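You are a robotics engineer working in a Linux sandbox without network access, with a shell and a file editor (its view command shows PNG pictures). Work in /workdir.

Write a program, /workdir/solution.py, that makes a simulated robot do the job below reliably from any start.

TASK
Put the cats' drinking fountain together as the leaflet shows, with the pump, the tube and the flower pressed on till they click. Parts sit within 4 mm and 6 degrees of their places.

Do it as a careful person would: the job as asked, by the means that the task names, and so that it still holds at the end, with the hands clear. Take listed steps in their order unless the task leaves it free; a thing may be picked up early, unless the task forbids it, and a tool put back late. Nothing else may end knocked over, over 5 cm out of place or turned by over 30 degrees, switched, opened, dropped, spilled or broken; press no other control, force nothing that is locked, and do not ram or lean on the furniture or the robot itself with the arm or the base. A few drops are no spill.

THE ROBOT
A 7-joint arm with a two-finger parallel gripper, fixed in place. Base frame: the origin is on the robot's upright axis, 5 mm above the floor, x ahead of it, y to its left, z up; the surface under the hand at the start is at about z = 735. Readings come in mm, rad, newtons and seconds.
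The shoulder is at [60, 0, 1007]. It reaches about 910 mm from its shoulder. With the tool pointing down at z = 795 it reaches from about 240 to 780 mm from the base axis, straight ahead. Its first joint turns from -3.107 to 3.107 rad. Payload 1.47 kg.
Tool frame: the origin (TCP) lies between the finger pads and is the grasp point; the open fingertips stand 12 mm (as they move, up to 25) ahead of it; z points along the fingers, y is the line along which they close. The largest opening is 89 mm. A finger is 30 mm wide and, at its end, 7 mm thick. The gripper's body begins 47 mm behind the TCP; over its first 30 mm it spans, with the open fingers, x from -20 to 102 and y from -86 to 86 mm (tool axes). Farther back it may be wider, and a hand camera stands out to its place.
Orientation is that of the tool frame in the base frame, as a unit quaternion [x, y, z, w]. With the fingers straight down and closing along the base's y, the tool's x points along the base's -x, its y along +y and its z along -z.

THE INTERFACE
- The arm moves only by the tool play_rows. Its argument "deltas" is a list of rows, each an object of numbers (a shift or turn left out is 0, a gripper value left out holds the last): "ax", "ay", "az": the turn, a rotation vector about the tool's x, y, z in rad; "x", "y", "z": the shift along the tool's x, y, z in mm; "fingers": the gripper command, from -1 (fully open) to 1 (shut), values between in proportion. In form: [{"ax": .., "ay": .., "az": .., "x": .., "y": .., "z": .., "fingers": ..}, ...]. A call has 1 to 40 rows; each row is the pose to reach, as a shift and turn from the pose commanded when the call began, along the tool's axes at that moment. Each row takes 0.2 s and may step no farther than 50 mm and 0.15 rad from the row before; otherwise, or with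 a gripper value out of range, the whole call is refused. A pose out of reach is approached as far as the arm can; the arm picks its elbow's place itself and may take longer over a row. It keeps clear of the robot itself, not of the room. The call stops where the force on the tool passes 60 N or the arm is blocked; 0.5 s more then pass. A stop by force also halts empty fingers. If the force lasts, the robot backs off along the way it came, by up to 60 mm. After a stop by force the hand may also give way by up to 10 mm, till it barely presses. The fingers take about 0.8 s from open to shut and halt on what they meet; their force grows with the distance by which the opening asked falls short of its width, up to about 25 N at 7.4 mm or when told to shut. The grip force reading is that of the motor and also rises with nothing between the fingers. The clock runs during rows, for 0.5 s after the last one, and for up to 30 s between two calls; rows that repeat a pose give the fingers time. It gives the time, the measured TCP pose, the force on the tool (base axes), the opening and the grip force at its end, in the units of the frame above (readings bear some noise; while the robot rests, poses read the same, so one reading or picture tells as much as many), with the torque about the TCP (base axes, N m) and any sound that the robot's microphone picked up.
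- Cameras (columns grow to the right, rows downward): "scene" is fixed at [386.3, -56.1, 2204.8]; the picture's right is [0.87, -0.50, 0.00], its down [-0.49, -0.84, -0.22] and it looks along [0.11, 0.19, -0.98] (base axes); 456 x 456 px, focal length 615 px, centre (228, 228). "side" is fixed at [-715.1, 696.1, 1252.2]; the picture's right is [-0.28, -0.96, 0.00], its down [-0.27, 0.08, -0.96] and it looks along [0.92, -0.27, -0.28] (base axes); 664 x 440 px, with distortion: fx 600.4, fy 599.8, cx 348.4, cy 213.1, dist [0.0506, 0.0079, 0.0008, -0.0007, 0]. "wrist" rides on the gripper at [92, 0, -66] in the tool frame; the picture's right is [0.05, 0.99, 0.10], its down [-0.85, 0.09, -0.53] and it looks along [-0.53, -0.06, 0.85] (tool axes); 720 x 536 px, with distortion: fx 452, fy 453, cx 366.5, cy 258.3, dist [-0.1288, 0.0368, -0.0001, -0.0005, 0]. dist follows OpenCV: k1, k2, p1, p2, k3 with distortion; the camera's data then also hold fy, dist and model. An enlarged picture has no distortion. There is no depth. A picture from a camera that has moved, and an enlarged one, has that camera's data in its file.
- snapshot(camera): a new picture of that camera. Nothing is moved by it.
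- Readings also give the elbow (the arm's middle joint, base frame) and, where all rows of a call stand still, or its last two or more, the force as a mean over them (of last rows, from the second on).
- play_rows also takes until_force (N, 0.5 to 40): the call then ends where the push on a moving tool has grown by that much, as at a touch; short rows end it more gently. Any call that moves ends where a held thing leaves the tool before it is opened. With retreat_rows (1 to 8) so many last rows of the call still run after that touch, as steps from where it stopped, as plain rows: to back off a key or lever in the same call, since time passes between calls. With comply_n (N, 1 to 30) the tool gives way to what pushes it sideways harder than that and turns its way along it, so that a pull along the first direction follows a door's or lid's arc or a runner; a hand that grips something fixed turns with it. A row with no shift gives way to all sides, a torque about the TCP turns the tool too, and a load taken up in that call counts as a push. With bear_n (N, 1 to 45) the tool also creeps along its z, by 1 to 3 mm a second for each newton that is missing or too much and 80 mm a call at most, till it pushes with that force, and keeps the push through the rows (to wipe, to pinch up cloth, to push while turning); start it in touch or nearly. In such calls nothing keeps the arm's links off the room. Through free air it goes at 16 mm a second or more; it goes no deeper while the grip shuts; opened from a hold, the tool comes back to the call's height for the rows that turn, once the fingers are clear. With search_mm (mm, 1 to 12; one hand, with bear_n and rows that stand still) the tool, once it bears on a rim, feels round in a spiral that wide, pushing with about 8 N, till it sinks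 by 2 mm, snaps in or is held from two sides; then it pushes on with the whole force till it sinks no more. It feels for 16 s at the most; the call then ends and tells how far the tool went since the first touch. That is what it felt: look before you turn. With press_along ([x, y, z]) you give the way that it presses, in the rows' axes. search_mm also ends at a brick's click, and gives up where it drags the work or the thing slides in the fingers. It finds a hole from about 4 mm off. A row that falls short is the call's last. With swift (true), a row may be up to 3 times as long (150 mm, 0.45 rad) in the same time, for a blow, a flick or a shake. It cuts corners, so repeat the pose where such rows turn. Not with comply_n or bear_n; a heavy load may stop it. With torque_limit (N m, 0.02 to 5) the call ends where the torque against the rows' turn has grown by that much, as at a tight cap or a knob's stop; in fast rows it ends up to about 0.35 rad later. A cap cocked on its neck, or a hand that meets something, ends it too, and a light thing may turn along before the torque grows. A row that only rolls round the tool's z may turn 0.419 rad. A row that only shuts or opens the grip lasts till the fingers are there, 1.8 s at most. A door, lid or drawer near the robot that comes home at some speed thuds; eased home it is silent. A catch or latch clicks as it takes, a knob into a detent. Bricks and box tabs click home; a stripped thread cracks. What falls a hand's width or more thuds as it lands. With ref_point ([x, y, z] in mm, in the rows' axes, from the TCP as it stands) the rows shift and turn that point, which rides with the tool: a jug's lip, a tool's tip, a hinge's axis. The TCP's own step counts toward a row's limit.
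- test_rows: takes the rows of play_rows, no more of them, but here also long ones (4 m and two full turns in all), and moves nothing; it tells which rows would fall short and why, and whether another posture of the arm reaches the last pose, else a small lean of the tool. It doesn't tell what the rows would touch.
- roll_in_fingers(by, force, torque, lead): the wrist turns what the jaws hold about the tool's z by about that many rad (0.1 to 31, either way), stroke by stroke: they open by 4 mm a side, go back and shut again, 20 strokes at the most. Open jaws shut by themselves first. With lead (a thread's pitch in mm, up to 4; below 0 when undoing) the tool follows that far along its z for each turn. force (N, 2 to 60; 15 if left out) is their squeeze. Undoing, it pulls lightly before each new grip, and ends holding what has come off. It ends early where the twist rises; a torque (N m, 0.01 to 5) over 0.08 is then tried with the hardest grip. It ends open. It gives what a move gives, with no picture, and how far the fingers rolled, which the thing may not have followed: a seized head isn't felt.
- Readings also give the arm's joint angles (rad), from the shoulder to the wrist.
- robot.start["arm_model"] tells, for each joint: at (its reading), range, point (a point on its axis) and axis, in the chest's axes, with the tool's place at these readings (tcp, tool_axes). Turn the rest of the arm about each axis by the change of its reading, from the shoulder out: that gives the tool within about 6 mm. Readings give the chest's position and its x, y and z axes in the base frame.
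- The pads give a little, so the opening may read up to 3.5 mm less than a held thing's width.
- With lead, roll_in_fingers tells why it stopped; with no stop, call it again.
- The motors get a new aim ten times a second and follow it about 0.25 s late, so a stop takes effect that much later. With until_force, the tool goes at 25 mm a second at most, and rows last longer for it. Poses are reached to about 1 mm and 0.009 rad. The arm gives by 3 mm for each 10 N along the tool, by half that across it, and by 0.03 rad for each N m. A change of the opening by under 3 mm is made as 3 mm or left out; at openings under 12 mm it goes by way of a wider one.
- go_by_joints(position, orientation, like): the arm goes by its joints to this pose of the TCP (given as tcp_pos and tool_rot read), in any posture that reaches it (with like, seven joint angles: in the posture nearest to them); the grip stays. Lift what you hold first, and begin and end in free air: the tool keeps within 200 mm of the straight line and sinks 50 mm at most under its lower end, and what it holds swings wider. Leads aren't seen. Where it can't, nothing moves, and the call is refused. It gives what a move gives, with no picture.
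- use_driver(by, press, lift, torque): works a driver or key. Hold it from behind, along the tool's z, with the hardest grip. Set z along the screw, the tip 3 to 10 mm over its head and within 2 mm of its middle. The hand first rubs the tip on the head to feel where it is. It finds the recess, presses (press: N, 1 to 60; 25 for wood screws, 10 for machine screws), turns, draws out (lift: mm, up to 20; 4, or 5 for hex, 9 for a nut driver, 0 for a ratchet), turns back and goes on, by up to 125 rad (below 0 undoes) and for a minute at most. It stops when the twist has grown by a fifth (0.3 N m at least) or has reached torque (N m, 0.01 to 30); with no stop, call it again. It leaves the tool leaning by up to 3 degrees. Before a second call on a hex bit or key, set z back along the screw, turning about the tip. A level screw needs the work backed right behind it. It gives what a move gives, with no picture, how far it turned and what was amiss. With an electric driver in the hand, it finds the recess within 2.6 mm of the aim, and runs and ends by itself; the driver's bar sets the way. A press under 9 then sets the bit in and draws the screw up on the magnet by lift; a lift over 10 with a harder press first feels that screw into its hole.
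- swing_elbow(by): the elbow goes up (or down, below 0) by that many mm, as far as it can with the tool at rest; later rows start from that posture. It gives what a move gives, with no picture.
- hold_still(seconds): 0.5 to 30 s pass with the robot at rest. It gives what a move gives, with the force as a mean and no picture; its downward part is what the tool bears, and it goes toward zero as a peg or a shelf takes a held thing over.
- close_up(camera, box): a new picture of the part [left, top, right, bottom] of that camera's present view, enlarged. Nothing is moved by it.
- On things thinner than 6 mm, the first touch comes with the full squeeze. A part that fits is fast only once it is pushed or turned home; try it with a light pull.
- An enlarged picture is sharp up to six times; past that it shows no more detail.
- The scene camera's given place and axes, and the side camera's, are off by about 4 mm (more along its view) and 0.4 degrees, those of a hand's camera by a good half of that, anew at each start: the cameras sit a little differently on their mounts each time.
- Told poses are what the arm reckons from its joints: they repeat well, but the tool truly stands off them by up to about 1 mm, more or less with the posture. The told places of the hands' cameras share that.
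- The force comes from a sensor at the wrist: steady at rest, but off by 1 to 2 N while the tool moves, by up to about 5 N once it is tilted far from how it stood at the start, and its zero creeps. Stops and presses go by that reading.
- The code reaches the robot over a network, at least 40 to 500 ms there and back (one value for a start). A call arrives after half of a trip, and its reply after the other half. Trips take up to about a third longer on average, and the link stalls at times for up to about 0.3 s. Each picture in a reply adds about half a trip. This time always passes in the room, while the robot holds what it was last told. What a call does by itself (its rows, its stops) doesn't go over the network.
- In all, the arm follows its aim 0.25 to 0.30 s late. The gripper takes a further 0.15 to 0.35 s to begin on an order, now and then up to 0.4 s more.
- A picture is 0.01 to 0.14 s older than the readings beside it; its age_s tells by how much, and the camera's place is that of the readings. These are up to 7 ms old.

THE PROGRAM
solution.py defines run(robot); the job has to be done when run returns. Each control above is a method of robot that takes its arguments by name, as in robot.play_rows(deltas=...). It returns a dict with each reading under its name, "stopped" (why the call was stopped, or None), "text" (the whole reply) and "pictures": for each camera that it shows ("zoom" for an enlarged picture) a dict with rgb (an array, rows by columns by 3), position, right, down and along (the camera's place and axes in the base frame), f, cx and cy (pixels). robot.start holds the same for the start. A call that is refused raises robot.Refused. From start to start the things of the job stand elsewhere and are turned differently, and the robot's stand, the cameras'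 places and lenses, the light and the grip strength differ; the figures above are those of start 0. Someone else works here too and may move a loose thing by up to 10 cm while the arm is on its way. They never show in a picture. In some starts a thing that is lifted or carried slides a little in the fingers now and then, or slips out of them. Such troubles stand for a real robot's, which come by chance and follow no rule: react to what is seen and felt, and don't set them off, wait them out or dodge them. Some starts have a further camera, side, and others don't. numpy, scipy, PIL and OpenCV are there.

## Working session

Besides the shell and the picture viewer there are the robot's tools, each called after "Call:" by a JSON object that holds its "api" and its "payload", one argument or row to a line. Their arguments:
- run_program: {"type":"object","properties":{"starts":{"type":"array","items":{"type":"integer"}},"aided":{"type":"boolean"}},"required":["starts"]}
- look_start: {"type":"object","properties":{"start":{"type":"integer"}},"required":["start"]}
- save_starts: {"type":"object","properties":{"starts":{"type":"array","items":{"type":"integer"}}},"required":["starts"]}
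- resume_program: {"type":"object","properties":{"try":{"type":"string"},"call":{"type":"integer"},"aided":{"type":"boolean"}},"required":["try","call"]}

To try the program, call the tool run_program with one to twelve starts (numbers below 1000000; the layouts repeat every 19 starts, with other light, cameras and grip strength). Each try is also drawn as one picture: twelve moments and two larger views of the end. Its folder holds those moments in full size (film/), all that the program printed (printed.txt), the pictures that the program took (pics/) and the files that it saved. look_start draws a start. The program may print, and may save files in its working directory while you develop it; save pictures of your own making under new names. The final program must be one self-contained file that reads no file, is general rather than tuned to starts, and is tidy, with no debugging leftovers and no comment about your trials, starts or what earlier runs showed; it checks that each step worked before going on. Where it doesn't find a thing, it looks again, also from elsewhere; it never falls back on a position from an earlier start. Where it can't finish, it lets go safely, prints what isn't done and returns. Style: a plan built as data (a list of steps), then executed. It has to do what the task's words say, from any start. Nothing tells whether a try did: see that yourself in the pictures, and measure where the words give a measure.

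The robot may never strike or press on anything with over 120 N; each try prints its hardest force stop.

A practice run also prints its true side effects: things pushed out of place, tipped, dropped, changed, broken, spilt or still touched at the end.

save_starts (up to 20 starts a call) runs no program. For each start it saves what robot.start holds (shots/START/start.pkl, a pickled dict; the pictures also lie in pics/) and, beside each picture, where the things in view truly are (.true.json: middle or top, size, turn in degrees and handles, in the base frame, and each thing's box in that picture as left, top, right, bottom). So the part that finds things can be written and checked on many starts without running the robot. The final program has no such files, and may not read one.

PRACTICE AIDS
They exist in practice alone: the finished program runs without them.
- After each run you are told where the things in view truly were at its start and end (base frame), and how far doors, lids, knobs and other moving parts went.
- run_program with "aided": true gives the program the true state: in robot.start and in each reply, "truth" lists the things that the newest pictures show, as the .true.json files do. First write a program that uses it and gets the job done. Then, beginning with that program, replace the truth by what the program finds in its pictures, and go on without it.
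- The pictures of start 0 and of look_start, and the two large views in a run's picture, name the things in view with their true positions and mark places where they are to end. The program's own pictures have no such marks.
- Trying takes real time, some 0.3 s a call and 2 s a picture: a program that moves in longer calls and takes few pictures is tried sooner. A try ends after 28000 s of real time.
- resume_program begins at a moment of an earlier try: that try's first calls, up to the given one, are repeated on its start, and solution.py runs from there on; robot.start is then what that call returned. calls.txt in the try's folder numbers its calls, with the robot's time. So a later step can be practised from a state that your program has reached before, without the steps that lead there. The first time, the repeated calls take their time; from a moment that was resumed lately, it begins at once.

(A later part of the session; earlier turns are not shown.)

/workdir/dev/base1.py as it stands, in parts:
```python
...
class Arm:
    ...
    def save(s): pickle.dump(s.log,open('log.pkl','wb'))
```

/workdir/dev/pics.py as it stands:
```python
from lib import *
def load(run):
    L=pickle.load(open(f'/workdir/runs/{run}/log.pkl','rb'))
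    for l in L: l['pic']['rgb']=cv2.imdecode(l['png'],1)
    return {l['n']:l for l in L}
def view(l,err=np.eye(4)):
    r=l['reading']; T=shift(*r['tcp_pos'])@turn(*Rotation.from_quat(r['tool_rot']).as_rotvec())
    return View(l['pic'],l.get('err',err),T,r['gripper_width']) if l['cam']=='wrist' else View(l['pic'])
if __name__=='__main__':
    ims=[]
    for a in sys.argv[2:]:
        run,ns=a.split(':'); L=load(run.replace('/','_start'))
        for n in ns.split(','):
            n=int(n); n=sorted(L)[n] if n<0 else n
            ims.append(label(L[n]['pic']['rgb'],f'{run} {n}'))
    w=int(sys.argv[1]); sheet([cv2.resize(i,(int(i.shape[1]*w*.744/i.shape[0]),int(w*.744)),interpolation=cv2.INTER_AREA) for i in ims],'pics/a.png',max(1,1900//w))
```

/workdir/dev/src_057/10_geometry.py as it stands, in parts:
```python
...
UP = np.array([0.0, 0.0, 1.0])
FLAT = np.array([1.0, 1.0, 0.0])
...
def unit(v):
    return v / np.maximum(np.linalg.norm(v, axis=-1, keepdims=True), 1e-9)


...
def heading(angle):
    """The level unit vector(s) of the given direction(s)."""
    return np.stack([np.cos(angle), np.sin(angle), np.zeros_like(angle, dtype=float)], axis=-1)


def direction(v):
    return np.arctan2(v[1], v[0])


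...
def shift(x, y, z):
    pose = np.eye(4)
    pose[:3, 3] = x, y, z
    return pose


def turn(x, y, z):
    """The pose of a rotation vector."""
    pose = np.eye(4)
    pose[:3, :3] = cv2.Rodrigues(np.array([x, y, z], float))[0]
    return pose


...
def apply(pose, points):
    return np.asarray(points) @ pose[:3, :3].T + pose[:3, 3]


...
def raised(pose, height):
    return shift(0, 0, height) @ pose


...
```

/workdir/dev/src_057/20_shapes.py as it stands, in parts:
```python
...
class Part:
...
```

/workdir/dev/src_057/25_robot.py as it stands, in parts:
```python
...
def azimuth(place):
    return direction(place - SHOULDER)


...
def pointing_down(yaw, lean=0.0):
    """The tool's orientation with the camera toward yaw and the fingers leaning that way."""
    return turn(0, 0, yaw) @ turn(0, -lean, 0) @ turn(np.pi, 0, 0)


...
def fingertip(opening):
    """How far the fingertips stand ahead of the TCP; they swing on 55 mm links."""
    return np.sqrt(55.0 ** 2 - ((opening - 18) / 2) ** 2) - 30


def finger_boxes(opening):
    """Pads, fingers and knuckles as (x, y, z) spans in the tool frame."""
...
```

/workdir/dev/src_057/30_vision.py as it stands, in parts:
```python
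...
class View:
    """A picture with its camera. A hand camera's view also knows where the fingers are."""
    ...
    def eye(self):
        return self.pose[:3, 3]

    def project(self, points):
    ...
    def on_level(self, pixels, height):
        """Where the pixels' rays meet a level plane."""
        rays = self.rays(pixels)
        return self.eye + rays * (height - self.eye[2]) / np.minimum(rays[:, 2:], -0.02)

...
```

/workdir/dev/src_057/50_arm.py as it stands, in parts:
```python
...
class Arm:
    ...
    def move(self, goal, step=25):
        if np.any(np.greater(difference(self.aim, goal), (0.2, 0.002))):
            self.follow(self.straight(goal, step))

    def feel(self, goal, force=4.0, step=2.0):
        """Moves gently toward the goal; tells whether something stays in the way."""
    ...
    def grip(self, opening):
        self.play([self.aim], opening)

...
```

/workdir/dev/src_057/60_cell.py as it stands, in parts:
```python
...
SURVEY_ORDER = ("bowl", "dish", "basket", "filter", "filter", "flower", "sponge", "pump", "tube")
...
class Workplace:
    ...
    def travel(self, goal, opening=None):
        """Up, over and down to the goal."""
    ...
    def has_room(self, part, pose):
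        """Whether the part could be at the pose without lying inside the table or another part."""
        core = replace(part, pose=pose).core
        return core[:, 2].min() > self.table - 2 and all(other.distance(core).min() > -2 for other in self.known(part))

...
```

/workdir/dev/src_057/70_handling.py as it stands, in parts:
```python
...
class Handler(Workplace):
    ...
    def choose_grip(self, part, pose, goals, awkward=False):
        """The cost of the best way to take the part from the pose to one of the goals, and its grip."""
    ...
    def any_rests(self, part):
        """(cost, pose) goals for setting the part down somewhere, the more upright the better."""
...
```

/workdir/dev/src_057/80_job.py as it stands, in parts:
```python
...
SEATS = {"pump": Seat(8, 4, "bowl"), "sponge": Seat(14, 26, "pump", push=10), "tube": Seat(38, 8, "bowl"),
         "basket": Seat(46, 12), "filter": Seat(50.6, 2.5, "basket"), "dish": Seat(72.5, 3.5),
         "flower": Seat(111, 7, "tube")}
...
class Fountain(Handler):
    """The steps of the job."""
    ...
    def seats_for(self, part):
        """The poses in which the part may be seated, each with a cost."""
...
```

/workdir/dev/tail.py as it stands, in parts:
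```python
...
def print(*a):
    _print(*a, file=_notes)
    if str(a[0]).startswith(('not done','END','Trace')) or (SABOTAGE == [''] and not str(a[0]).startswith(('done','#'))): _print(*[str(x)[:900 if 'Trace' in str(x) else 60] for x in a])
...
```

```bash
cd /workdir && cat src/20_shapes.py src/25_robot.py
```

```text
# ---------------------------------------------------------------------------- the parts' shapes
# Each part is described at its nominal size, standing on its origin with z up.


def beyond(*excess):
    """Signed distance to a solid, from how far a point exceeds each of its bounds."""
    excess = np.stack(np.broadcast_arrays(*excess))
    return np.sqrt((np.maximum(excess, 0) ** 2).sum(0)) + np.minimum(excess.max(0), 0)


def outside(value, low, high):
    return np.maximum(low - value, value - high)


def ring(inner, outer, low, high, y_from=None):
    """Distance function of an upright ring or disc, optionally cut off at y_from."""
    def distance(p):
        radial = outside(np.hypot(p[..., 0], p[..., 1]), inner or -outer, outer)
        if y_from is not None:
            radial = np.maximum(radial, y_from - p[..., 1])
        return beyond(radial, outside(p[..., 2], low, high))
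    return distance


def box(xs, ys, zs):
    """Distance function of a box."""
    return lambda p: beyond(*(outside(p[..., k], *span) for k, span in enumerate((xs, ys, zs))))


def curve(points, rounding=0.0):
    """Edge samples along a polyline: rows of place, tangent and the edge's rounding radius."""
    points = np.asarray(points, float)
    middles, tangents = (points[1:] + points[:-1]) / 2, unit(np.diff(points, axis=0))
    return np.c_[middles, tangents, np.full(len(middles), rounding)]


def circle(radius, height, rounding=0.0, span=(0, 2 * np.pi)):
    count = int((20 + 1.5 * radius) * (span[1] - span[0]) / (2 * np.pi))
    angles = span[0] + (np.arange(count) + 0.5) * (span[1] - span[0]) / count
    return np.c_[radius * heading(angles) + height * UP, heading(angles + np.pi / 2),
                 np.full(count, rounding)]


def line(a, b, spacing=3.0):
    return curve(np.linspace(a, b, 2 + int(np.linalg.norm(np.subtract(a, b)) / spacing)))


def petals(height):
    angles = np.linspace(0, 2 * np.pi, 97)
    aside = wrap(8 * angles) / 8
    radius = 16.8 * np.cos(aside) + np.sqrt(10.1 ** 2 - (16.8 * np.sin(aside)) ** 2)
    return curve(radius[:, None] * heading(angles) + height * UP)


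FILTER_RADIUS, FILTER_NOTCH, FILTER_CUT, FILTER_THICKNESS = 82.5, 16.5, 2.9, 10.6


def half_moon(height):
    outer, notch, cut = FILTER_RADIUS, FILTER_NOTCH, FILTER_CUT
    edges = [circle(r, height, span=(np.arcsin(cut / r), np.pi - np.arcsin(cut / r)))
             for r in (outer, notch)]
    return np.vstack(edges + [line((k * notch, cut, height), (k * outer, cut, height)) for k in (-1, 1)])


TAB_Y = 47.1
TAB_TOP = np.vstack([line((-11, TAB_Y + k * 5.8, 25.7), (11, TAB_Y + k * 5.8, 25.7), 1) for k in (-1, 1)]
                    + [line((k * 14, TAB_Y - 4, 25.7), (k * 14, TAB_Y + 4, 25.7), 1) for k in (-1, 1)])


@dataclass
class Shape:
    colour: str
    radius: float
    height: float
    solids: list                # distance functions
    edges: list                 # edges that show in a picture
    walls: list                 # (radius, low, high) of cylinders, whose outlines show too
    period: float = 0.0         # the turn after which it looks the same; 0 if it is round
    rests: tuple = ((0.0, 0.0),)  # (tilt, height of the origin) in which it can lie
    sure: float = 0.6           # the share of its edges that a picture must bear out

    def distance(self, points):
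        return np.min([solid(points) for solid in self.solids], axis=0)

    @cached_property
    def core(self):
        """Points spread through its material."""
        points = np.random.default_rng(0).uniform([-1, -1, 0], 1, (8000, 3)) * [self.radius, self.radius, self.height]
        return points[self.distance(points) < -0.5][:150]

    @property
    def is_plate(self):
        return self.radius > 2 * self.height


SHAPES = {
    "bowl": Shape(
        "blue", 97.3, 78,
        [ring(0, 89, 0, 8), ring(79, 89, 0, 46), ring(89.5, 97, 40, 77.5), ring(22.8, 26, 0, 13.5)],
        [circle(94.9, 76.6, 2.0), circle(90.8, 77.8, -1.0), circle(23.7, 14.1)],
        []),
    "pump": Shape(
        "black", 22, 44,
        [ring(0, 22, 0, 27), ring(0, 19, 0, 30), ring(0, 6, 0, 42.5)],
        [circle(21.9, 27.2), circle(6, 42.8), circle(6, 30.5), circle(22, 1.4)],
        [(22, 2, 27), (6, 30, 42.5)],
        rests=((0, 0), (np.pi / 2, 22)), sure=0.65),
    "sponge": Shape(
        "blue", 29, 24,
        [ring(22.8, 28.8, 0, 23.3)],
        [circle(28.8, 23.6), circle(22.75, 23.2), circle(29, 1.1), circle(22.9, 1.1)],
        [(29, 1, 23)],
        rests=((0, 0), (np.pi / 2, 29)), sure=0.72),
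    "tube": Shape(
        "grey", 12.5, 85,
        [ring(6.3, 12.3, 0, 4.2), ring(6.3, 9, 0, 84)],
        [circle(12.3, 0), circle(12.4, 4.2), circle(6.8, 0.3), circle(8.9, 84.1), circle(6.2, 85)],
        [(9, 8, 83), (12.4, 0, 4)],
        rests=((np.pi / 2 + 0.045, 12.6), (0, 0)), sure=0.68),
    "basket": Shape(
        "light", 87.4, 28,
        [ring(9.7, 87, 0, 4), ring(84, 87, 0, 15.5), ring(9.7, 15, 0, 28),
         box((14, 85), (-1.5, 1.5), (0, 14)), box((-85, -14), (-1.5, 1.5), (0, 14))],
        [circle(87.15, 15.8), circle(84, 16.3), circle(9.6, 28.5), circle(14.75, 28.2)]
        + [line((k * 20, y, 14.2), (k * 80, y, 14.2)) for k in (-1, 1) for y in (-1.5, 1.5)],
        [(15, 12, 27)], period=np.pi),
    "filter": Shape(
        "dark", 82.7, 26,
        [ring(FILTER_NOTCH, FILTER_RADIUS, 0, FILTER_THICKNESS, y_from=FILTER_CUT),
         box((-14, 14), (TAB_Y - 5.8, TAB_Y + 5.8), (0, 25.6))],
        [half_moon(FILTER_THICKNESS), half_moon(0.8)[::2], TAB_TOP],
        [], period=2 * np.pi, rests=((0, 0), (2.77, 8.8)), sure=0.64),
    "dish": Shape(
        "grey", 97.3, 32,
        [ring(9.7, 97, 0, 10), ring(93, 97, 0, 15), ring(9.7, 15.5, 0, 32)],
        [circle(96.85, 14.9), circle(93, 15.4), circle(87, 11.8), circle(9.6, 32.8), circle(15.5, 32)],
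        [(15.5, 16, 30)]),
    "flower": Shape(
        "yellow", 26, 27,
        [ring(0, 14, 0, 20), ring(0, 24, 19, 24.5), ring(3.8, 8.5, 19, 28)],
        [petals(25), circle(3.7, 29.2), circle(9.1, 26.1), circle(14, 0.5)],
        [(14, 1, 18)], period=np.pi / 4,
        rests=((0, 0), (np.pi, 27), (1.0, 11.8))),
}
SHAPES["filter's tab"] = replace(SHAPES["filter"], edges=[TAB_TOP])


@dataclass(eq=False)
class Part:
    kind: str
    pose: np.ndarray = None     # where it was last seen; None while that is unknown
    scale: float = 1.0
    seated: bool = False
    tints: np.ndarray = None    # samples of its colour
    misses: list = field(default_factory=list)  # places where it was looked for in vain

    @property
    def shape(self):
        return SHAPES[self.kind]

    @property
    def middle(self):
        """Its middle, in its own frame."""
        return self.scale * np.array([0, 42 if self.kind == "filter" else 0, self.shape.height / 2])

    @property
    def place(self):
        return apply(self.pose, self.middle)

    @property
    def hull(self):
        """Points round its foot and its top that enclose it, in its own frame."""
        angles = np.linspace(0, np.pi, 13) if self.kind == "filter" else around(24)
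        return self.scale * np.vstack([self.shape.radius * heading(angles) + height * UP
                                       for height in (0, self.shape.height)])

    @property
    def core(self):
        return apply(self.pose, self.scale * self.shape.core)

    @property
    def top(self):
        return apply(self.pose, self.hull)[:, 2].max()

    @property
    def extent(self):
        """How far it reaches from its middle, seen from above."""
        return np.linalg.norm((apply(self.pose, self.hull) - self.place) * FLAT, axis=1).max()

    def distance(self, points, pose=None):
        local = apply(inverse(self.pose if pose is None else pose), points)
        return self.scale * self.shape.distance(local / self.scale)


# ---------------------------------------------------------------------------- the robot's shape

SHOULDER = np.array([60.0, 0.0, 1007.0])
UPPER_ARM, FOREARM, FOREARM_KINK, WRIST_OFFSET, HAND_LENGTH = 297.7, 351.2, 0.2225, 76.0, 247.0
JOINT_RADIUS, WIDE_OPEN = 60.0, 89.0
MOST_GIVE = 30.0    # how far the arm can lag behind its aim in a lasting push


def azimuth(place):
    return direction(place - SHOULDER)


def stretch(place):
    return np.linalg.norm((place - SHOULDER) * FLAT, axis=-1)


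def pointing_down(yaw, lean=0.0):
    """The tool's orientation with the camera toward yaw and the fingers leaning that way."""
    return turn(0, 0, yaw) @ turn(0, -lean, 0) @ turn(np.pi, 0, 0)


def backed_off(tool, distance):
    """The tool's pose, raised without moving along the line of closing."""
    return shift(*distance * unit(UP - tool[2, 1] * tool[:3, 1])) @ tool


def fingertip(opening):
    """How far the fingertips stand ahead of the TCP; they swing on 55 mm links."""
    return np.sqrt(55.0 ** 2 - ((opening - 18) / 2) ** 2) - 30


def finger_boxes(opening):
    """Pads, fingers and knuckles as (x, y, z) spans in the tool frame."""
    half, tip = opening / 2, fingertip(opening)
    pieces = ((15, 0, 7.5, 0, 17), (15, 0, 14, 17, 40), (18, 3, 24, 40, 52), (18, 3, 34, 52, 70),
              (18, 20, 48, 70, 110))
    return [((-x, x), sorted((side * (half + near), side * (half + far))), (tip - back, tip - front))
            for x, near, far, front, back in pieces for side in (-1, 1)]


def skin(spans, spacing):
    """Points over the faces of a box."""
    axes = [np.linspace(low, high, 2 + int((high - low) / spacing)) for low, high in spans]
    points = np.stack(np.meshgrid(*axes), axis=-1).reshape(-1, 3)
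    return points[np.any((points == points.min(0)) | (points == points.max(0)), axis=1)]


@lru_cache(maxsize=None)
def hand_skin(opening):
    palm, body, bracket = ((-21, 21), (-30, 30), (-77, -46)), ((-44, 44), (-55, 55), (-150, -77)), \
        ((40, 112), (-22, 22), (-150, -90))
    return np.vstack([skin(spans, 5.5) for spans in finger_boxes(opening)]
                     + [skin(spans, 9) for spans in (palm, body, bracket)])


CAMERA_SKIN = skin(((-48, 48), (-15, 15), (-29, 3)), 8)


def posture(tools):
    """For tool poses: the strain on the arm (infinite if out of reach), the wrist and the forearm's axis."""
    fingers, camera_side = tools[..., :3, 2], tools[..., :3, 0]
    heel = tools[..., :3, 3] - HAND_LENGTH * fingers - SHOULDER
    forearm = unit(heel * FLAT)
    for _ in range(5):
        offset = unit(forearm - dot(forearm, fingers)[..., None] * fingers)
        wrist = heel - WRIST_OFFSET * offset
        span, outward = np.linalg.norm(wrist, axis=-1), unit(wrist * FLAT)
        corner = np.arccos(np.clip((span ** 2 + FOREARM ** 2 - UPPER_ARM ** 2) / (2 * span * FOREARM), -1, 1))
        pitch = (np.arcsin(wrist[..., 2] / span) - corner - FOREARM_KINK)[..., None]
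        forearm, under = outward * np.cos(pitch) + UP * np.sin(pitch), outward * np.sin(pitch) - UP * np.cos(pitch)
    bend = np.arccos(np.clip(dot(forearm, fingers), -1, 1))
    twist = np.abs(np.arctan2(dot(np.cross(forearm, under), fingers), dot(under, fingers)))
    roll = np.arccos(np.clip(dot(offset, camera_side), -1, 1))
    strain = (ramp(span, 600, 643) ** 2 + ramp(span, 340, 250) ** 2 + ramp(bend, 0.6, 0.25) ** 2
              + 0.2 * twist ** 2 + 0.06 * roll ** 2)
    reached = (250 < span) & (span < 643) & (bend > 0.25) & (twist < 1.6) & (roll < 2.6)
    return np.where(reached, strain, np.inf), wrist + SHOULDER, forearm


def wrist_joints(tool):
    """The middles of balls that enclose the wrist and the end of the forearm."""
    _, wrist, forearm = posture(tool)
    return np.vstack([apply(tool, np.outer([-175, -215, -HAND_LENGTH], UP)), wrist, wrist - 80 * forearm])
```

```bash
cd /workdir && cat dev/build.py && ls dev && sed -n 95,200p runs/057_start108/calls.txt | tr '\n' ';' && ls runs/057_start108/pics | grep png | sed -n 15,70p | tr '\n' ' '
```

```text
import glob,sys,re
s=''.join(open(f).read() for f in sorted(glob.glob('/workdir/src/*.py')))
if 'final' in sys.argv: s=re.sub(r'(?m)^ *note\(.*\n','',s)
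else: s+=open('/workdir/dev/tail.py').read()+'SABOTAGE=%r\nSEED=%s\n'%((sys.argv+[''])[1].split(','),(sys.argv+['0','0'])[2])
open('/workdir/solution.py','w').write(s); compile(s,'solution.py','exec'); print(len(s.split('\n')),'lines')
ba.pkl
ba.py
base0.py
base1.py
build.py
cal.pkl
cal.py
cal2.py
col.py
ed.py
exp.py
grips.py
hunts.pkl
hunts.py
hunts2.pkl
hunts2.py
judge.py
lib.py
maps.py
meas.py
meas2.py
n.sh
pics.py
reach.py
resume.py
sheet.py
show.py
solution_057.py
src_018
src_021
src_036
src_045
src_046
src_056
src_057
surv.py
t1.py
t10.py
t11.py
t12.py
t2.py
t20.py
t21.py
t22.py
t23.py
t24.py
t25.py
t26.py
t27.py
t28.py
t3.py
t4.py
t5.py
t6.py
t7.py
t8.py
t9.py
tail.py
unused.py
v1.py
v2.py
v3.py
95 224.3 s play_rows;96 225.2 s play_rows;97 227.1 s play_rows;98 228.2 s play_rows;99 228.4 s snapshot;100 229.5 s play_rows;101 233.9 s play_rows;102 234.8 s play_rows;103 235.0 s snapshot;104 236.3 s play_rows;105 245.0 s play_rows;106 247.4 s play_rows;107 248.7 s play_rows;108 250.0 s play_rows;109 252.1 s play_rows;110 254.7 s play_rows;111 254.9 s snapshot;112 260.8 s play_rows;113 261.7 s play_rows;114 261.9 s snapshot;115 263.9 s play_rows;116 264.8 s play_rows;117 268.3 s play_rows;118 268.5 s snapshot;119 269.7 s play_rows;120 272.4 s play_rows;121 273.7 s play_rows;122 274.6 s play_rows;123 276.5 s play_rows;124 278.2 s play_rows;125 278.4 s snapshot;126 279.9 s play_rows;127 282.0 s play_rows;128 283.5 s play_rows;129 284.9 s play_rows;130 285.8 s play_rows;131 289.0 s play_rows;132 289.2 s snapshot;133 291.8 s play_rows;134 292.7 s play_rows;135 292.9 s snapshot;136 298.3 s play_rows;137 298.5 s snapshot;138 303.7 s play_rows;139 304.6 s play_rows;140 304.8 s snapshot;141 309.4 s play_rows;142 309.6 s snapshot;143 313.8 s play_rows;144 314.0 s snapshot;145 317.7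 s play_rows;146 317.9 s snapshot;147 331.9 s play_rows;148 332.1 s snapshot;149 337.5 s play_rows;150 338.4 s play_rows;151 338.6 s snapshot;152 356.6 s play_rows;153 359.9 s play_rows;154 362.6 s play_rows;155 364.0 s play_rows;156 364.9 s play_rows;157 366.4 s play_rows;158 367.8 s play_rows;159 369.3 s play_rows;160 371.0 s play_rows;161 372.1 s play_rows;162 374.8 s play_rows;163 375.9 s play_rows;164 376.1 s snapshot;165 380.5 s play_rows;166 380.7 s snapshot;167 384.9 s play_rows;168 385.1 s snapshot;169 388.9 s play_rows;170 389.8 s play_rows;171 390.0 s snapshot;172 404.1 s play_rows;173 404.3 s snapshot;174 409.7 s play_rows;175 409.9 s snapshot;176 429.2 s play_rows;177 430.1 s play_rows;178 433.4 s play_rows;179 436.2 s play_rows;180 437.5 s play_rows;181 438.4 s play_rows;182 439.7 s play_rows;183 441.6 s play_rows;184 444.5 s play_rows;185 444.7 s snapshot;186 449.2 s play_rows;187 449.4 s snapshot;188 453.5 s play_rows;189 453.7 s snapshot;190 457.5 s play_rows;191 457.7 s snapshot;192 472.5 s play_rows;193 472.7 s snapshot;194 478.1 s play_rows;195 478.2 s snapshot;196 496.5 s play_rows;197 500.0 s play_rows;198 502.5 s play_rows;199 504.0 s play_rows;200 504.9 s play_rows;050_wrist.png 053_wrist.png 062_wrist.png 064_wrist.png 067_wrist.png 070_wrist.png 073_wrist.png 076_wrist.png 079_wrist.png 087_wrist.png 092_wrist.png 095_wrist.png 1012_wrist.png 103_wrist.png 106_wrist.png 108_wrist.png 111_wrist.png 114_wrist.png 122_wrist.png 126_wrist.png 136_wrist.png 139_wrist.png 144_wrist.png 152_wrist.png 159_wrist.png 162_wrist.png 165_wrist.png 168_wrist.png 171_wrist.png 173_wrist.png 175_wrist.png 178_wrist.png 181_wrist.png 196_wrist.png 198_wrist.png 200_wrist.png 203_wrist.png 206_wrist.png 208_wrist.png 219_wrist.png 221_wrist.png 224_wrist.png 226_wrist.png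 228_wrist.png 231_wrist.png 241_wrist.png 243_wrist.png 245_wrist.png 247_wrist.png 250_wrist.png 252_wrist.png 263_wrist.png 265_wrist.png 267_wrist.png 269_wrist.png 272_wrist.png 
```

```bash
cd /workdir && cat dev/tail.py && cat dev/resume.py && cat dev/sheet.py && cat dev/ed.py
```

```text
# ---- development wrapper
import pickle, time, traceback
np.set_printoptions(suppress=True, precision=3, linewidth=200)
_notes = open('notes.txt', 'w')
_print = print
def print(*a):
    _print(*a, file=_notes)
    if str(a[0]).startswith(('not done','END','Trace')) or (SABOTAGE == [''] and not str(a[0]).startswith(('done','#'))): _print(*[str(x)[:900 if 'Trace' in str(x) else 60] for x in a])
def note(*a):
    _print("   ", *[round(float(x), 2) if isinstance(x, (float, np.floating)) else np.round(x, 1 if np.abs(x).max() > 1 else 2) if isinstance(x, (np.ndarray, list)) else x for x in a], file=_notes)
class _Spy:
    def __init__(s, robot):
        s._r = robot; s.start = robot.start; s.Refused = robot.Refused; s.log = []; s.last = robot.start; s.n = 0; s.heard = []; s.peak = 0
    def __getattr__(s, name):
        f = getattr(s._r, name)
        def call(**kw):
            r = f(**kw); s.n += 1
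            if 'tcp_pos' in r: s.last = r; s.peak = max(s.peak, np.linalg.norm(r['wrist_force']))
            if r.get('heard'): note('#%d t%.1f HEARD' % (s.n, r['t']), r['heard']); s.heard.append(r['heard'])
            if r.get('stopped') and 'as much as was asked' not in r['stopped']: print('#%d t%.1f STOP' % (s.n, r['t']), r['stopped'][:200], r['tcp_pos'], r['gripper_width'])
            if 'joint angles' in r and abs(r['joint angles'][0]) > 2.6: note('#%d ELBOW' % s.n, r['joint angles'])
            for cam, pic in (r.get('pictures') or {}).items():
                s.log.append(dict(n=s.n, cam=cam, pic={k: v for k, v in pic.items() if k != 'rgb'}, png=cv2.imencode('.jpg', pic['rgb'], [1, 97])[1], reading={k: v for k, v in s.last.items() if k not in ('pictures', 'text')}, truth=r.get('truth'),
                                  err=_job.camera_error, table=_job.table, parts=[dict(kind=p.kind, pose=p.pose, scale=p.scale, seated=p.seated) for p in _job.parts], held=_job.held if _job.load else None))
                note('#%d t%.1f pic %s' % (s.n, s.last['t'], cam))
            return r
        return call
_init = Fountain.__init__
def _new(self, robot):
    global _job
    _job = self; _init(self, robot)
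Fountain.__init__ = _new
_lower = Fountain.lower_into
def _sab(self, part, seat):
    key = id(part)
    if part.kind in SABOTAGE and key not in _dropped:
        _dropped.add(key)
        rng = np.random.default_rng(int(abs(self.arm.pose[:3, 3]).sum() * 10) + SEED)
        off = rng.uniform(0, 95) * heading(azimuth(self.bowl.place) + np.pi + rng.uniform(-1.8, 1.8))
        self.arm.move(shift(*off) @ self.arm.aim); self.arm.grip(self.grip.opening); self.arm.play([self.arm.aim] * 5)
        print('SABOTAGE', part.kind, off.round())
        raise Slipped('sabotage')
    _lower(self, part, seat)
_dropped = set()
Fountain.lower_into = _sab
_run = run
def run(robot):
    spy = _Spy(robot); t = time.process_time()
    if 'short' in SABOTAGE: del PLAN[6:-1]
    if 'sweep' in SABOTAGE: PLAN[1:-1] = [Step('sweep', lambda f, k: f.survey(replace(f.parts[-1]), k), (k,)) for k in range(2, 7)]
    try: _run(spy)
    except Exception: print(traceback.format_exc()[-900:])
    print('END seated', sum(p.seated for p in _job.parts), 'heard', *spy.heard, 'peak %.0f N' % spy.peak, 'cpu', round(time.process_time() - t))
    pickle.dump(spy.log, open('log.pkl', 'wb')); _notes.close()
# python3 dev/resume.py RUN N STEP : solution.py that goes on at PLAN[STEP] with the state logged at picture N
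import subprocess,base64
from pics import *
run,n,step=sys.argv[1].replace('/','_start'),int(sys.argv[2]),int(sys.argv[3])
subprocess.run(['python3','dev/build.py']+sys.argv[4:])
L=load(run); l=L[n]; v=view(l); sc=[x for x in L.values() if x['cam']=='scene'][1]; sv=view(sc)
b=Part('bowl',sc['parts'][0]['pose'],sc['parts'][0]['scale'])
sys.argv=['']; from t8 import tints_for
P=[(p['pose'],p['scale'],p['seated'],tints_for(dict(run=run,kind=p['kind']))) for p in l['parts']]
nx=L[min(k for k in L if k>sc['n'])]
feet=np.vstack([apply(p['pose'],Part(p['kind'],p['pose'],p['scale']).hull)[:,:2] for p in nx['parts'] if p['pose'] is not None])
S=dict(table=l['table'],camera=inverse(v.tool)@v.told,camera_error=l['err'],scene_error=(b.pose-best_fit([sv],b,[b.pose],35,keep=1)[1])[:3,3],centre=sv.on_level([sv.size/2],735)[0],
       setbacks=0,sightings=[0,0,0],load=None,held=None,grip=None,firm=0,snags=[],worktop=cv2.convexHull(np.float32(feet)),clicks_explained=0)
open('solution.py','a').write('''
import base64
def _init(self, robot):
    S, P = pickle.loads(base64.b64decode(%r))
    self.__dict__.update(S); self.robot, self.arm = robot, Arm(robot)
    self.arm.take_in(robot.hold_still(seconds=0.5)) 
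    self.parts = [Part(k, *p) for k, p in zip(SURVEY_ORDER, P)]; self.bowl = self.parts[0]
del PLAN[:%d]
'''%(base64.b64encode(pickle.dumps((S,P))),step))
import sys, numpy as np
from PIL import Image
def sheet(ims, out, cols=3, w=None):
    ims=[Image.open(i).convert('RGB') if isinstance(i,str) else (Image.fromarray(i) if isinstance(i,np.ndarray) else i) for i in ims]
    if w: ims=[i.resize((w,int(i.size[1]*w/i.size[0])),Image.LANCZOS) for i in ims]
    W=max(i.size[0] for i in ims); H=max(i.size[1] for i in ims)
    S=Image.new('RGB',(W*min(cols,len(ims)),H*((len(ims)+cols-1)//cols)))
    for k,i in enumerate(ims): S.paste(i,(k%cols*W,k//cols*H))
    S.save(out)
if __name__=='__main__':
    sheet(sys.argv[4:],sys.argv[1],int(sys.argv[2]),int(sys.argv[3]) or None)
import glob
def sub(old,new,n=1):
    hits=[f for f in sorted(glob.glob('/workdir/src/*.py'))+['/workdir/dev/tail.py'] if old in open(f).read()]
    assert len(hits)==1,(hits,old)
    s=open(hits[0]).read(); assert s.count(old)==n,(s.count(old),old)
    open(hits[0],'w').write(s.replace(old,new))
def between(a,b,new):
    hits=[f for f in sorted(glob.glob('/workdir/src/*.py'))+['/workdir/dev/tail.py'] if a in open(f).read()]
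    assert len(hits)==1,(hits,a)
    s=open(hits[0]).read(); assert s.count(a)==1,a; i=s.index(a); j=s.index(b,i+1) if b else len(s)
    open(hits[0],'w').write(s[:i]+new+s[j:])
```

```bash
cd /workdir && python3 - <<'E'
from PIL import Image, ImageDraw
ns=['126','136','139','144','152','159','162','181','208','231','252','272']
W,H=400,298
im=Image.new('RGB',(4*W,3*H))
for i,n in enumerate(ns):
    a=Image.open(f'runs/057_start108/pics/{n}_wrist.png').resize((W,H)); ImageDraw.Draw(a).text((4,4),n,fill='red'); im.paste(a,(i%4*W,i//4*H))
im.save('/tmp/s108.png')
E
```

```text
(no output)
```

View /tmp/s108.png

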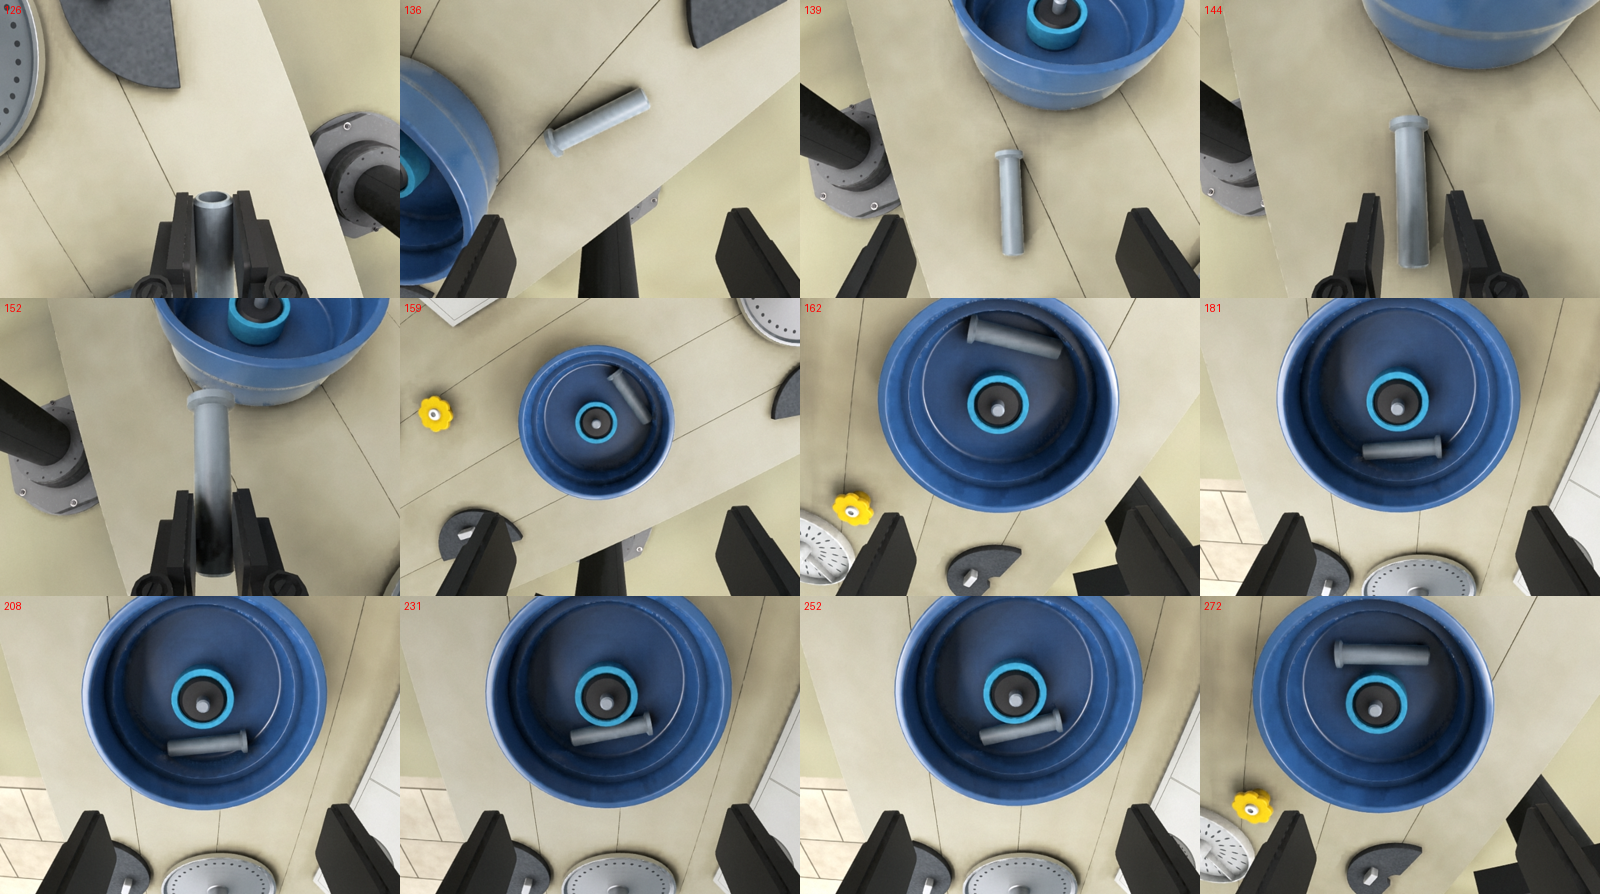

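```bash
cd /workdir && cat > dev/t30.py <<'E'
import sys, glob, re, time, json
import numpy as np
src=''.join(open(f).read() for f in sorted(glob.glob('/workdir/src/*.py')))
import types
M=types.ModuleType('sol'); sys.modules['sol']=M; M.note=lambda *a: None
exec(compile(src,'sol','exec'),M.__dict__); globals().update({k:v for k,v in M.__dict__.items() if not k.startswith('__')})
np.set_printoptions(suppress=True,precision=2,linewidth=200)
def make(bowl_xy,table,scale,others={}):
    f=Fountain.__new__(Fountain)
    f.parts=[Part(k,None,scale) for k in SURVEY_ORDER]; f.bowl=f.parts[0]; f.table=table
    cam=np.eye(4); cam[:3,:3]=np.array([[0.05,0.99,0.10],[-0.85,0.09,-0.53],[-0.53,-0.06,0.85]]).T; cam[:3,3]=[92,0,-66]
    f.camera=cam; f.load=None; f.snags=[]; f.setbacks=0
    P={p.kind:p for p in f.parts}
    for k in('bowl','pump','sponge'):
        P[k].pose=shift(*bowl_xy,table+(0 if k=='bowl' else SEATS[k].height*scale)); P[k].seated=True
    for k,xy in others.items(): P[k].pose=shift(*xy,table)
    c=np.array(bowl_xy); a=azimuth(np.r_[c,0]); u,v=heading(a)[:2],heading(a+np.pi/2)[:2]
    f.worktop=cv2.convexHull(np.float32([c+x*u+y*v for x in(-260,100) for y in(-400,400)]))
    return f,P
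def lay(f,tube,ang,r,flip=0,skew=0):
    a=azimuth(f.bowl.place)+ang
    pose=turn(0,0,a+np.pi/2+flip*np.pi+skew)@turn(0,np.pi/2+0.045,0)
    pose=shift(0,0,f.table+(8+12.6)*tube.scale)@pose
    tube.pose=pose; tube.pose=shift(*(f.bowl.place+r*heading(a)-tube.place)*FLAT)@pose
if __name__=='__main__':
    from multiprocessing import Pool
    def job(a):
        sc,ang,r=a
        f,P=make((577,232),734,sc); t=P['tube']; lay(f,t,ang,r*sc)
        t0=time.time()
        c1,_=f.choose_grip(t,t.pose,f.seats_for(t))
        c2,g=f.choose_grip(t,t.pose,f.any_rests(t),True)
        return sc,round(ang,1),r,f.has_room(t,t.pose),round(c1,1),round(c2,1),round(time.time()-t0)
    with Pool(8) as p:
        for x in p.map(job,[(sc,ang,r) for sc in(0.93,1.0,) for ang in(-0.6,1.6,3.1) for r in(39,47,55)]): print(*x)
E
nproc; python3 dev/t30.py
```

```text
2
0.93 -0.6 39 True inf inf 4
0.93 -0.6 47 True inf inf 4
0.93 -0.6 55 True inf inf 4
0.93 1.6 39 True inf inf 2
0.93 1.6 47 True inf inf 2
0.93 1.6 55 True inf inf 2
0.93 3.1 39 True inf inf 5
0.93 3.1 47 True inf inf 5
0.93 3.1 55 True inf inf 5
1.0 -0.6 39 True inf inf 4
1.0 -0.6 47 True inf inf 4
1.0 -0.6 55 True inf inf 3
1.0 1.6 39 True inf inf 2
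1.0 1.6 47 True inf inf 2
1.0 1.6 55 True inf inf 2
1.0 3.1 39 True inf inf 3
1.0 3.1 47 True inf inf 3
1.0 3.1 55 True inf inf 2
```

```bash
cd /workdir && ls runs/*/pics/*zoom*.png 2>/dev/null | awk -F/ '{print $2}' | uniq -c; grep -l "SABOTAGE tube" runs/*/notes.txt | while read f; do echo $f $(grep -A60 "SABOTAGE tube" $f | grep -E "hunt tube|rearrange tube|slide tube" | head -4 | cut -c1-70 | tr -s ' '); done | tail -24; head -40 dev/exp.py
```

```text
      8 002_start0
     16 003_start12
      3 005_start12
      3 006_start12
runs/021_start11/notes.txt hunt tube 0.85 [254.2 645.8 797.3] 45.64 at [267.6 610.2 731. ]
runs/021_start12/notes.txt hunt tube 0.88 [540.2 170.9 782.7] 25.61 at [573.5 164.6 730.2] rearrange tube 480 False False rearrange tube 480 True True
runs/021_start13/notes.txt
runs/021_start14/notes.txt hunt tube 0.83 [444.7 540.9 765.5] 91.86 at [501.5 549.6 745.5] rearrange tube 408 False False rearrange tube 408 True False rearrange tube 1728 True False
runs/021_start17/notes.txt hunt tube 0.83 [380.2 404.3 801.1] 45.41 at [396.1 437.6 741.7]
runs/035_start45/notes.txt hunt tube 0.91 [625.7 249.6 815.3] 45.09 at [633.8 289.7 747.7]
runs/035_start48/notes.txt hunt tube 0.91 [557.6 209.7 786.1] 0.15 at [557.7 208.6 731.4]
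runs/035_start49/notes.txt hunt tube 0.8 [327.7 560.1 802.5] 61.64 at [289. 578.2 731.7]
runs/035_start50/notes.txt hunt tube 0.54 [567.6 191.9 781. ] 177.08 at [567.9 191.9 730.1] hunt tube 0.28 [ 355.5 -339.2 791.4] 22.32 at [ 407.9 -293.1 730 hunt tube 0.66 [568.3 192.5 778.8] 0.75 at [605.1 155.1 730.1] hunt tube 0.28 [ 386.4 -152.4 783.5] 152.0 at [ 338.2 -151.9 730
runs/035_start51/notes.txt hunt tube 0.83 [604.8 171.7 785.5] 27.4 at [610.1 161.2 733.9]
import glob,sys
s=''.join(open(f).read() for f in sorted(glob.glob('/workdir/src/*.py')))
s+="\nnp.set_printoptions(suppress=True, precision=1, linewidth=200)\ndef note(*a): pass\n"+sys.stdin.read()
open('/workdir/solution.py','w').write(s)
```

```bash
cd /workdir && python3 dev/exp.py <<'E'
import pickle
def run(robot):
    f = Fountain(robot); side = robot.start["pictures"]["side"]; v = View(side)
    place = np.array([-130., 520, 1030]); yaw = direction(place - v.pose[:3, 3]); out = []
    place[2] = 1100
    for y, op in ((yaw, 22), (yaw + np.pi / 2, 22)):
        f.travel(shift(*place) @ pointing_down(y), op); f.arm.grip(op)
        u = v.project((place + 25 * UP)[None])[0]
        r = robot.close_up(camera="side", box=[int(u[0] - 80), int(u[1] - 65), int(u[0] + 80), int(u[1] + 65)])
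        out.append((r["pictures"]["zoom"], f.arm.pose, f.arm.opening))
    pickle.dump(out, open("z.pkl", "wb"))
E
```

```text
(no output)
```

Call:
{"api": "run_program", "payload": {
  "starts": [0],
  "aided": true
}}

```text
start 0: the program ran to its end; ended at 11 s after 6 calls; force stops 0; side effects: none; picture: runs/058_start0/film.png
truly, at the start (base frame, mm): fountain bowl middle [624.0, 315.0, 774.0], turned -70.0 degrees; sponge sleeve middle [376.0, 278.0, 747.0], turned -102.0 degrees; filter basket middle [859.0, 157.0, 749.0], turned 51.0 degrees; charcoal filter middle [278.0, 358.0, 748.0], turned 140.0 degrees; charcoal filter middle [715.0, 26.0, 748.0], turned 122.0 degrees; drinking dish middle [333.0, 564.0, 751.0], turned 24.0 degrees; fountain pump middle [503.0, 499.0, 757.0], turned -42.0 degrees; riser tube middle [554.0, 93.0, 746.0], turned -113.0 degrees; flower spout middle [392.0, 422.0, 748.0], turned 73.0 degrees
truly, at the end (base frame, mm): fountain bowl middle [624.0, 315.0, 774.0], turned -70.0 degrees; sponge sleeve middle [376.0, 278.0, 747.0], turned -102.0 degrees; filter basket middle [859.0, 157.0, 749.0], turned 51.0 degrees; charcoal filter middle [278.0, 358.0, 748.0], turned 140.0 degrees; charcoal filter middle [715.0, 26.0, 748.0], turned 122.0 degrees; drinking dish middle [333.0, 564.0, 751.0], turned 24.0 degrees; fountain pump middle [503.0, 499.0, 757.0], turned -42.0 degrees; riser tube middle [554.0, 93.0, 746.0], turned -113.0 degrees; flower spout middle [392.0, 422.0, 748.0], turned 73.0 degrees
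```

```bash
cd /workdir && cat > dev/t31.py <<'E'
import sys; sys.path.insert(0,'/workdir/dev')
from t30 import *
import pickle
from PIL import Image
out=pickle.load(open('runs/058_start0/z.pkl','rb')); ims=[]
for k,(pic,pose,op) in enumerate(out):
    v=View(pic); S=6
    a=np.arange(-65,65,1/S); z=np.arange(-80,32,1/S)
    A,Z=np.meshgrid(a,z); P=np.stack([0*A-8,A,Z],-1) if k==0 else np.stack([A,0*A,Z],-1)
    uv=v.project(apply(pose,P)).astype(np.float32)
    im=cv2.remap(pic['rgb'],uv[...,0],uv[...,1],cv2.INTER_CUBIC); im=np.ascontiguousarray((255*(im/255)**0.55).astype(np.uint8))
    for sp in finger_boxes(op):
        h=sp[1-k]; cv2.rectangle(im,(int((h[0]+65)*S),int((sp[2][0]+80)*S)),(int((h[1]+65)*S),int((sp[2][1]+80)*S)),(255,0,0),1)
    ims.append(im); print(op,fingertip(op))
Image.fromarray(np.hstack(ims)).save('/tmp/fz.png')
E
python3 dev/t31.py
```

```text
21.5 24.972152040828817
21.5 24.972152040828817
```

View /tmp/fz.png

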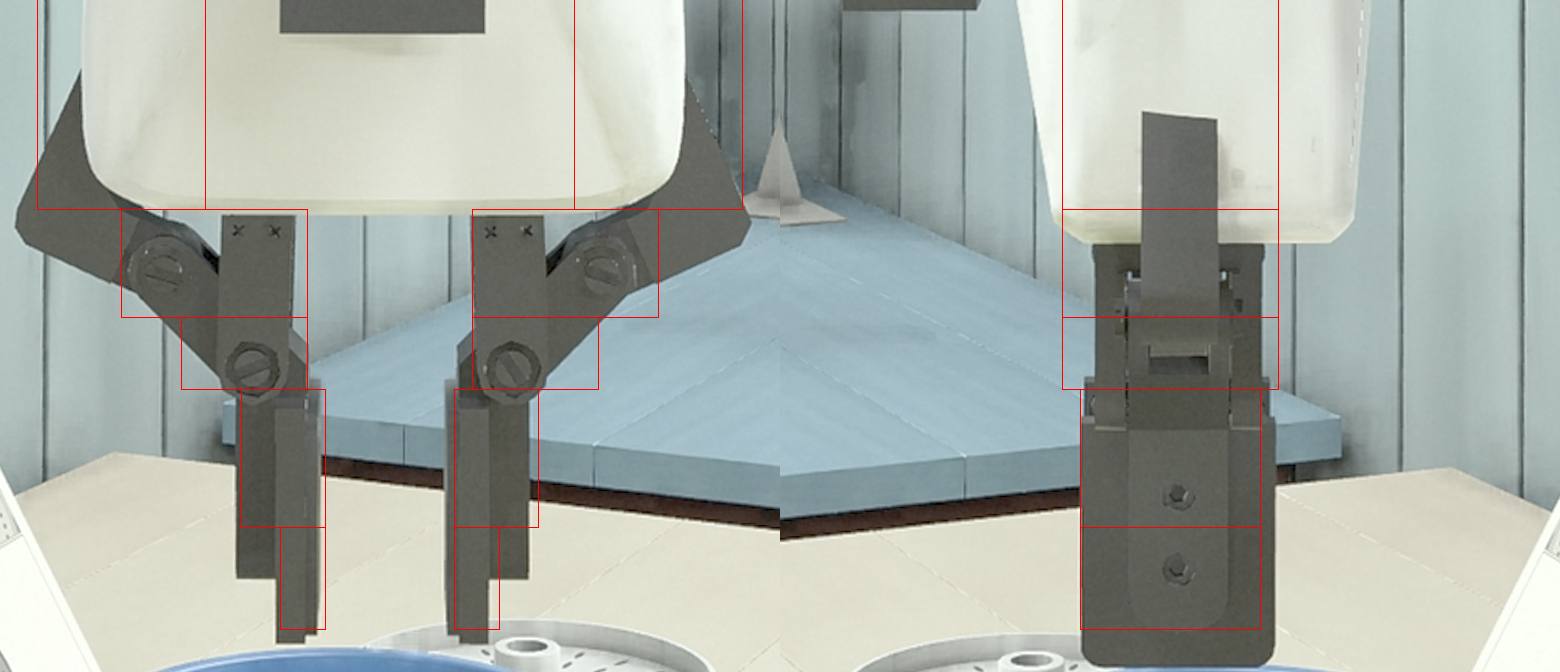

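View /workdir/start0/pics/000_scene.png

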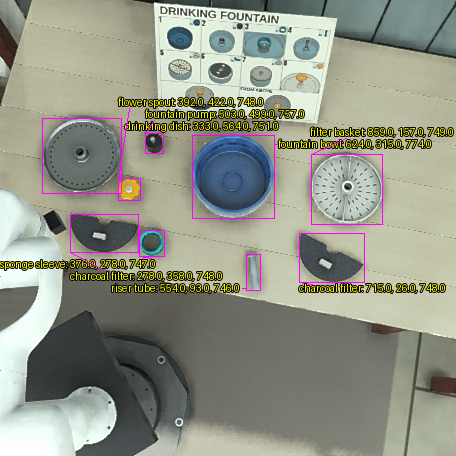

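```bash
cd /workdir && python3 dev/exp.py <<'E'
def run(robot):
    f = Fountain(robot); v = View(robot.start["pictures"]["scene"]); arm = f.arm
    a, b, c = v.on_level(np.array([[50., 262], [456, 338], [200, 290]]), 735)
    along = unit(b - a); inward = np.cross(UP, along); yaw = direction(along); op = 22
    tip = shift(0, 0, -fingertip(op))
    f.travel(shift(*c + 30 * inward + 110 * UP) @ pointing_down(yaw) @ tip, op); arm.grip(op)
    arm.move(raised(arm.aim, -95)); arm.feel(raised(arm.aim, -30), 3, 1)
    c[2] = arm.pose[2, 3] - fingertip(op); print("table", c[2], arm.opening)
    arm.move(raised(arm.aim, 20))
    for twist, depths in ((0, (4, 7, 10, 13, 16, 20, 26, 32, 38, 44, 50, 56, 62, 68, 76)), (0.6, (4, 10, 16, 26, 38, 44, 50, 56, 62, 68)), (1.57, (4, 26, 44, 56, 68))):
        out = []; back = 45
        arm.move(shift(*c - back * inward + 20 * UP) @ pointing_down(yaw + twist) @ tip)
        for d in depths:
            at = shift(*c - d * UP) @ pointing_down(yaw + twist) @ tip
            arm.move(shift(*-back * inward) @ at, 8); arm.feel(shift(*10 * inward) @ at, 3, 1)
            e = (c - arm.pose[:3, 3]) @ inward; out.append("%d:%.1f" % (d, e)); back = e + 22
            arm.move(shift(*-back * inward) @ at)
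        print(twist, *out); arm.move(raised(arm.aim, d + 20))
E
```

```text
(no output)
```

Call:
{"api": "run_program", "payload": {
  "starts": [0],
  "aided": true
}}

```text
start 0: the program ran to its end; ended at 284 s after 140 calls; force stops 0; side effects: none; picture: runs/059_start0/film.png
truly, at the start (base frame, mm): fountain bowl middle [624.0, 315.0, 774.0], turned -70.0 degrees; sponge sleeve middle [376.0, 278.0, 747.0], turned -102.0 degrees; filter basket middle [859.0, 157.0, 749.0], turned 51.0 degrees; charcoal filter middle [278.0, 358.0, 748.0], turned 140.0 degrees; charcoal filter middle [715.0, 26.0, 748.0], turned 122.0 degrees; drinking dish middle [333.0, 564.0, 751.0], turned 24.0 degrees; fountain pump middle [503.0, 499.0, 757.0], turned -42.0 degrees; riser tube middle [554.0, 93.0, 746.0], turned -113.0 degrees; flower spout middle [392.0, 422.0, 748.0], turned 73.0 degrees
truly, at the end (base frame, mm): fountain bowl middle [624.0, 315.0, 774.0], turned -70.0 degrees; sponge sleeve middle [376.0, 278.0, 747.0], turned -102.0 degrees; filter basket middle [859.0, 157.0, 749.0], turned 51.0 degrees; charcoal filter middle [278.0, 358.0, 748.0], turned 140.0 degrees; charcoal filter middle [715.0, 26.0, 748.0], turned 122.0 degrees; drinking dish middle [333.0, 564.0, 751.0], turned 24.0 degrees; fountain pump middle [503.0, 499.0, 757.0], turned -42.0 degrees; riser tube middle [554.0, 93.0, 746.0], turned -113.0 degrees; flower spout middle [392.0, 422.0, 748.0], turned 73.0 degrees
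table 734.8363756653548 21.5
0 4:-8.4 7:2.2 10:5.7 13:20.1 16:19.8 20:20.0 26:20.1 32:20.2 38:20.1 44:22.7 50:29.0 56:34.6 62:47.2 68:56.4 76:57.1
0.6 4:18.2 10:18.9 16:19.8 26:19.8 38:19.8 44:24.5 50:26.8 56:32.1 62:40.9 68:48.1
1.57 4:10.4 26:10.4 44:10.6 56:10.5 68:10.5
```

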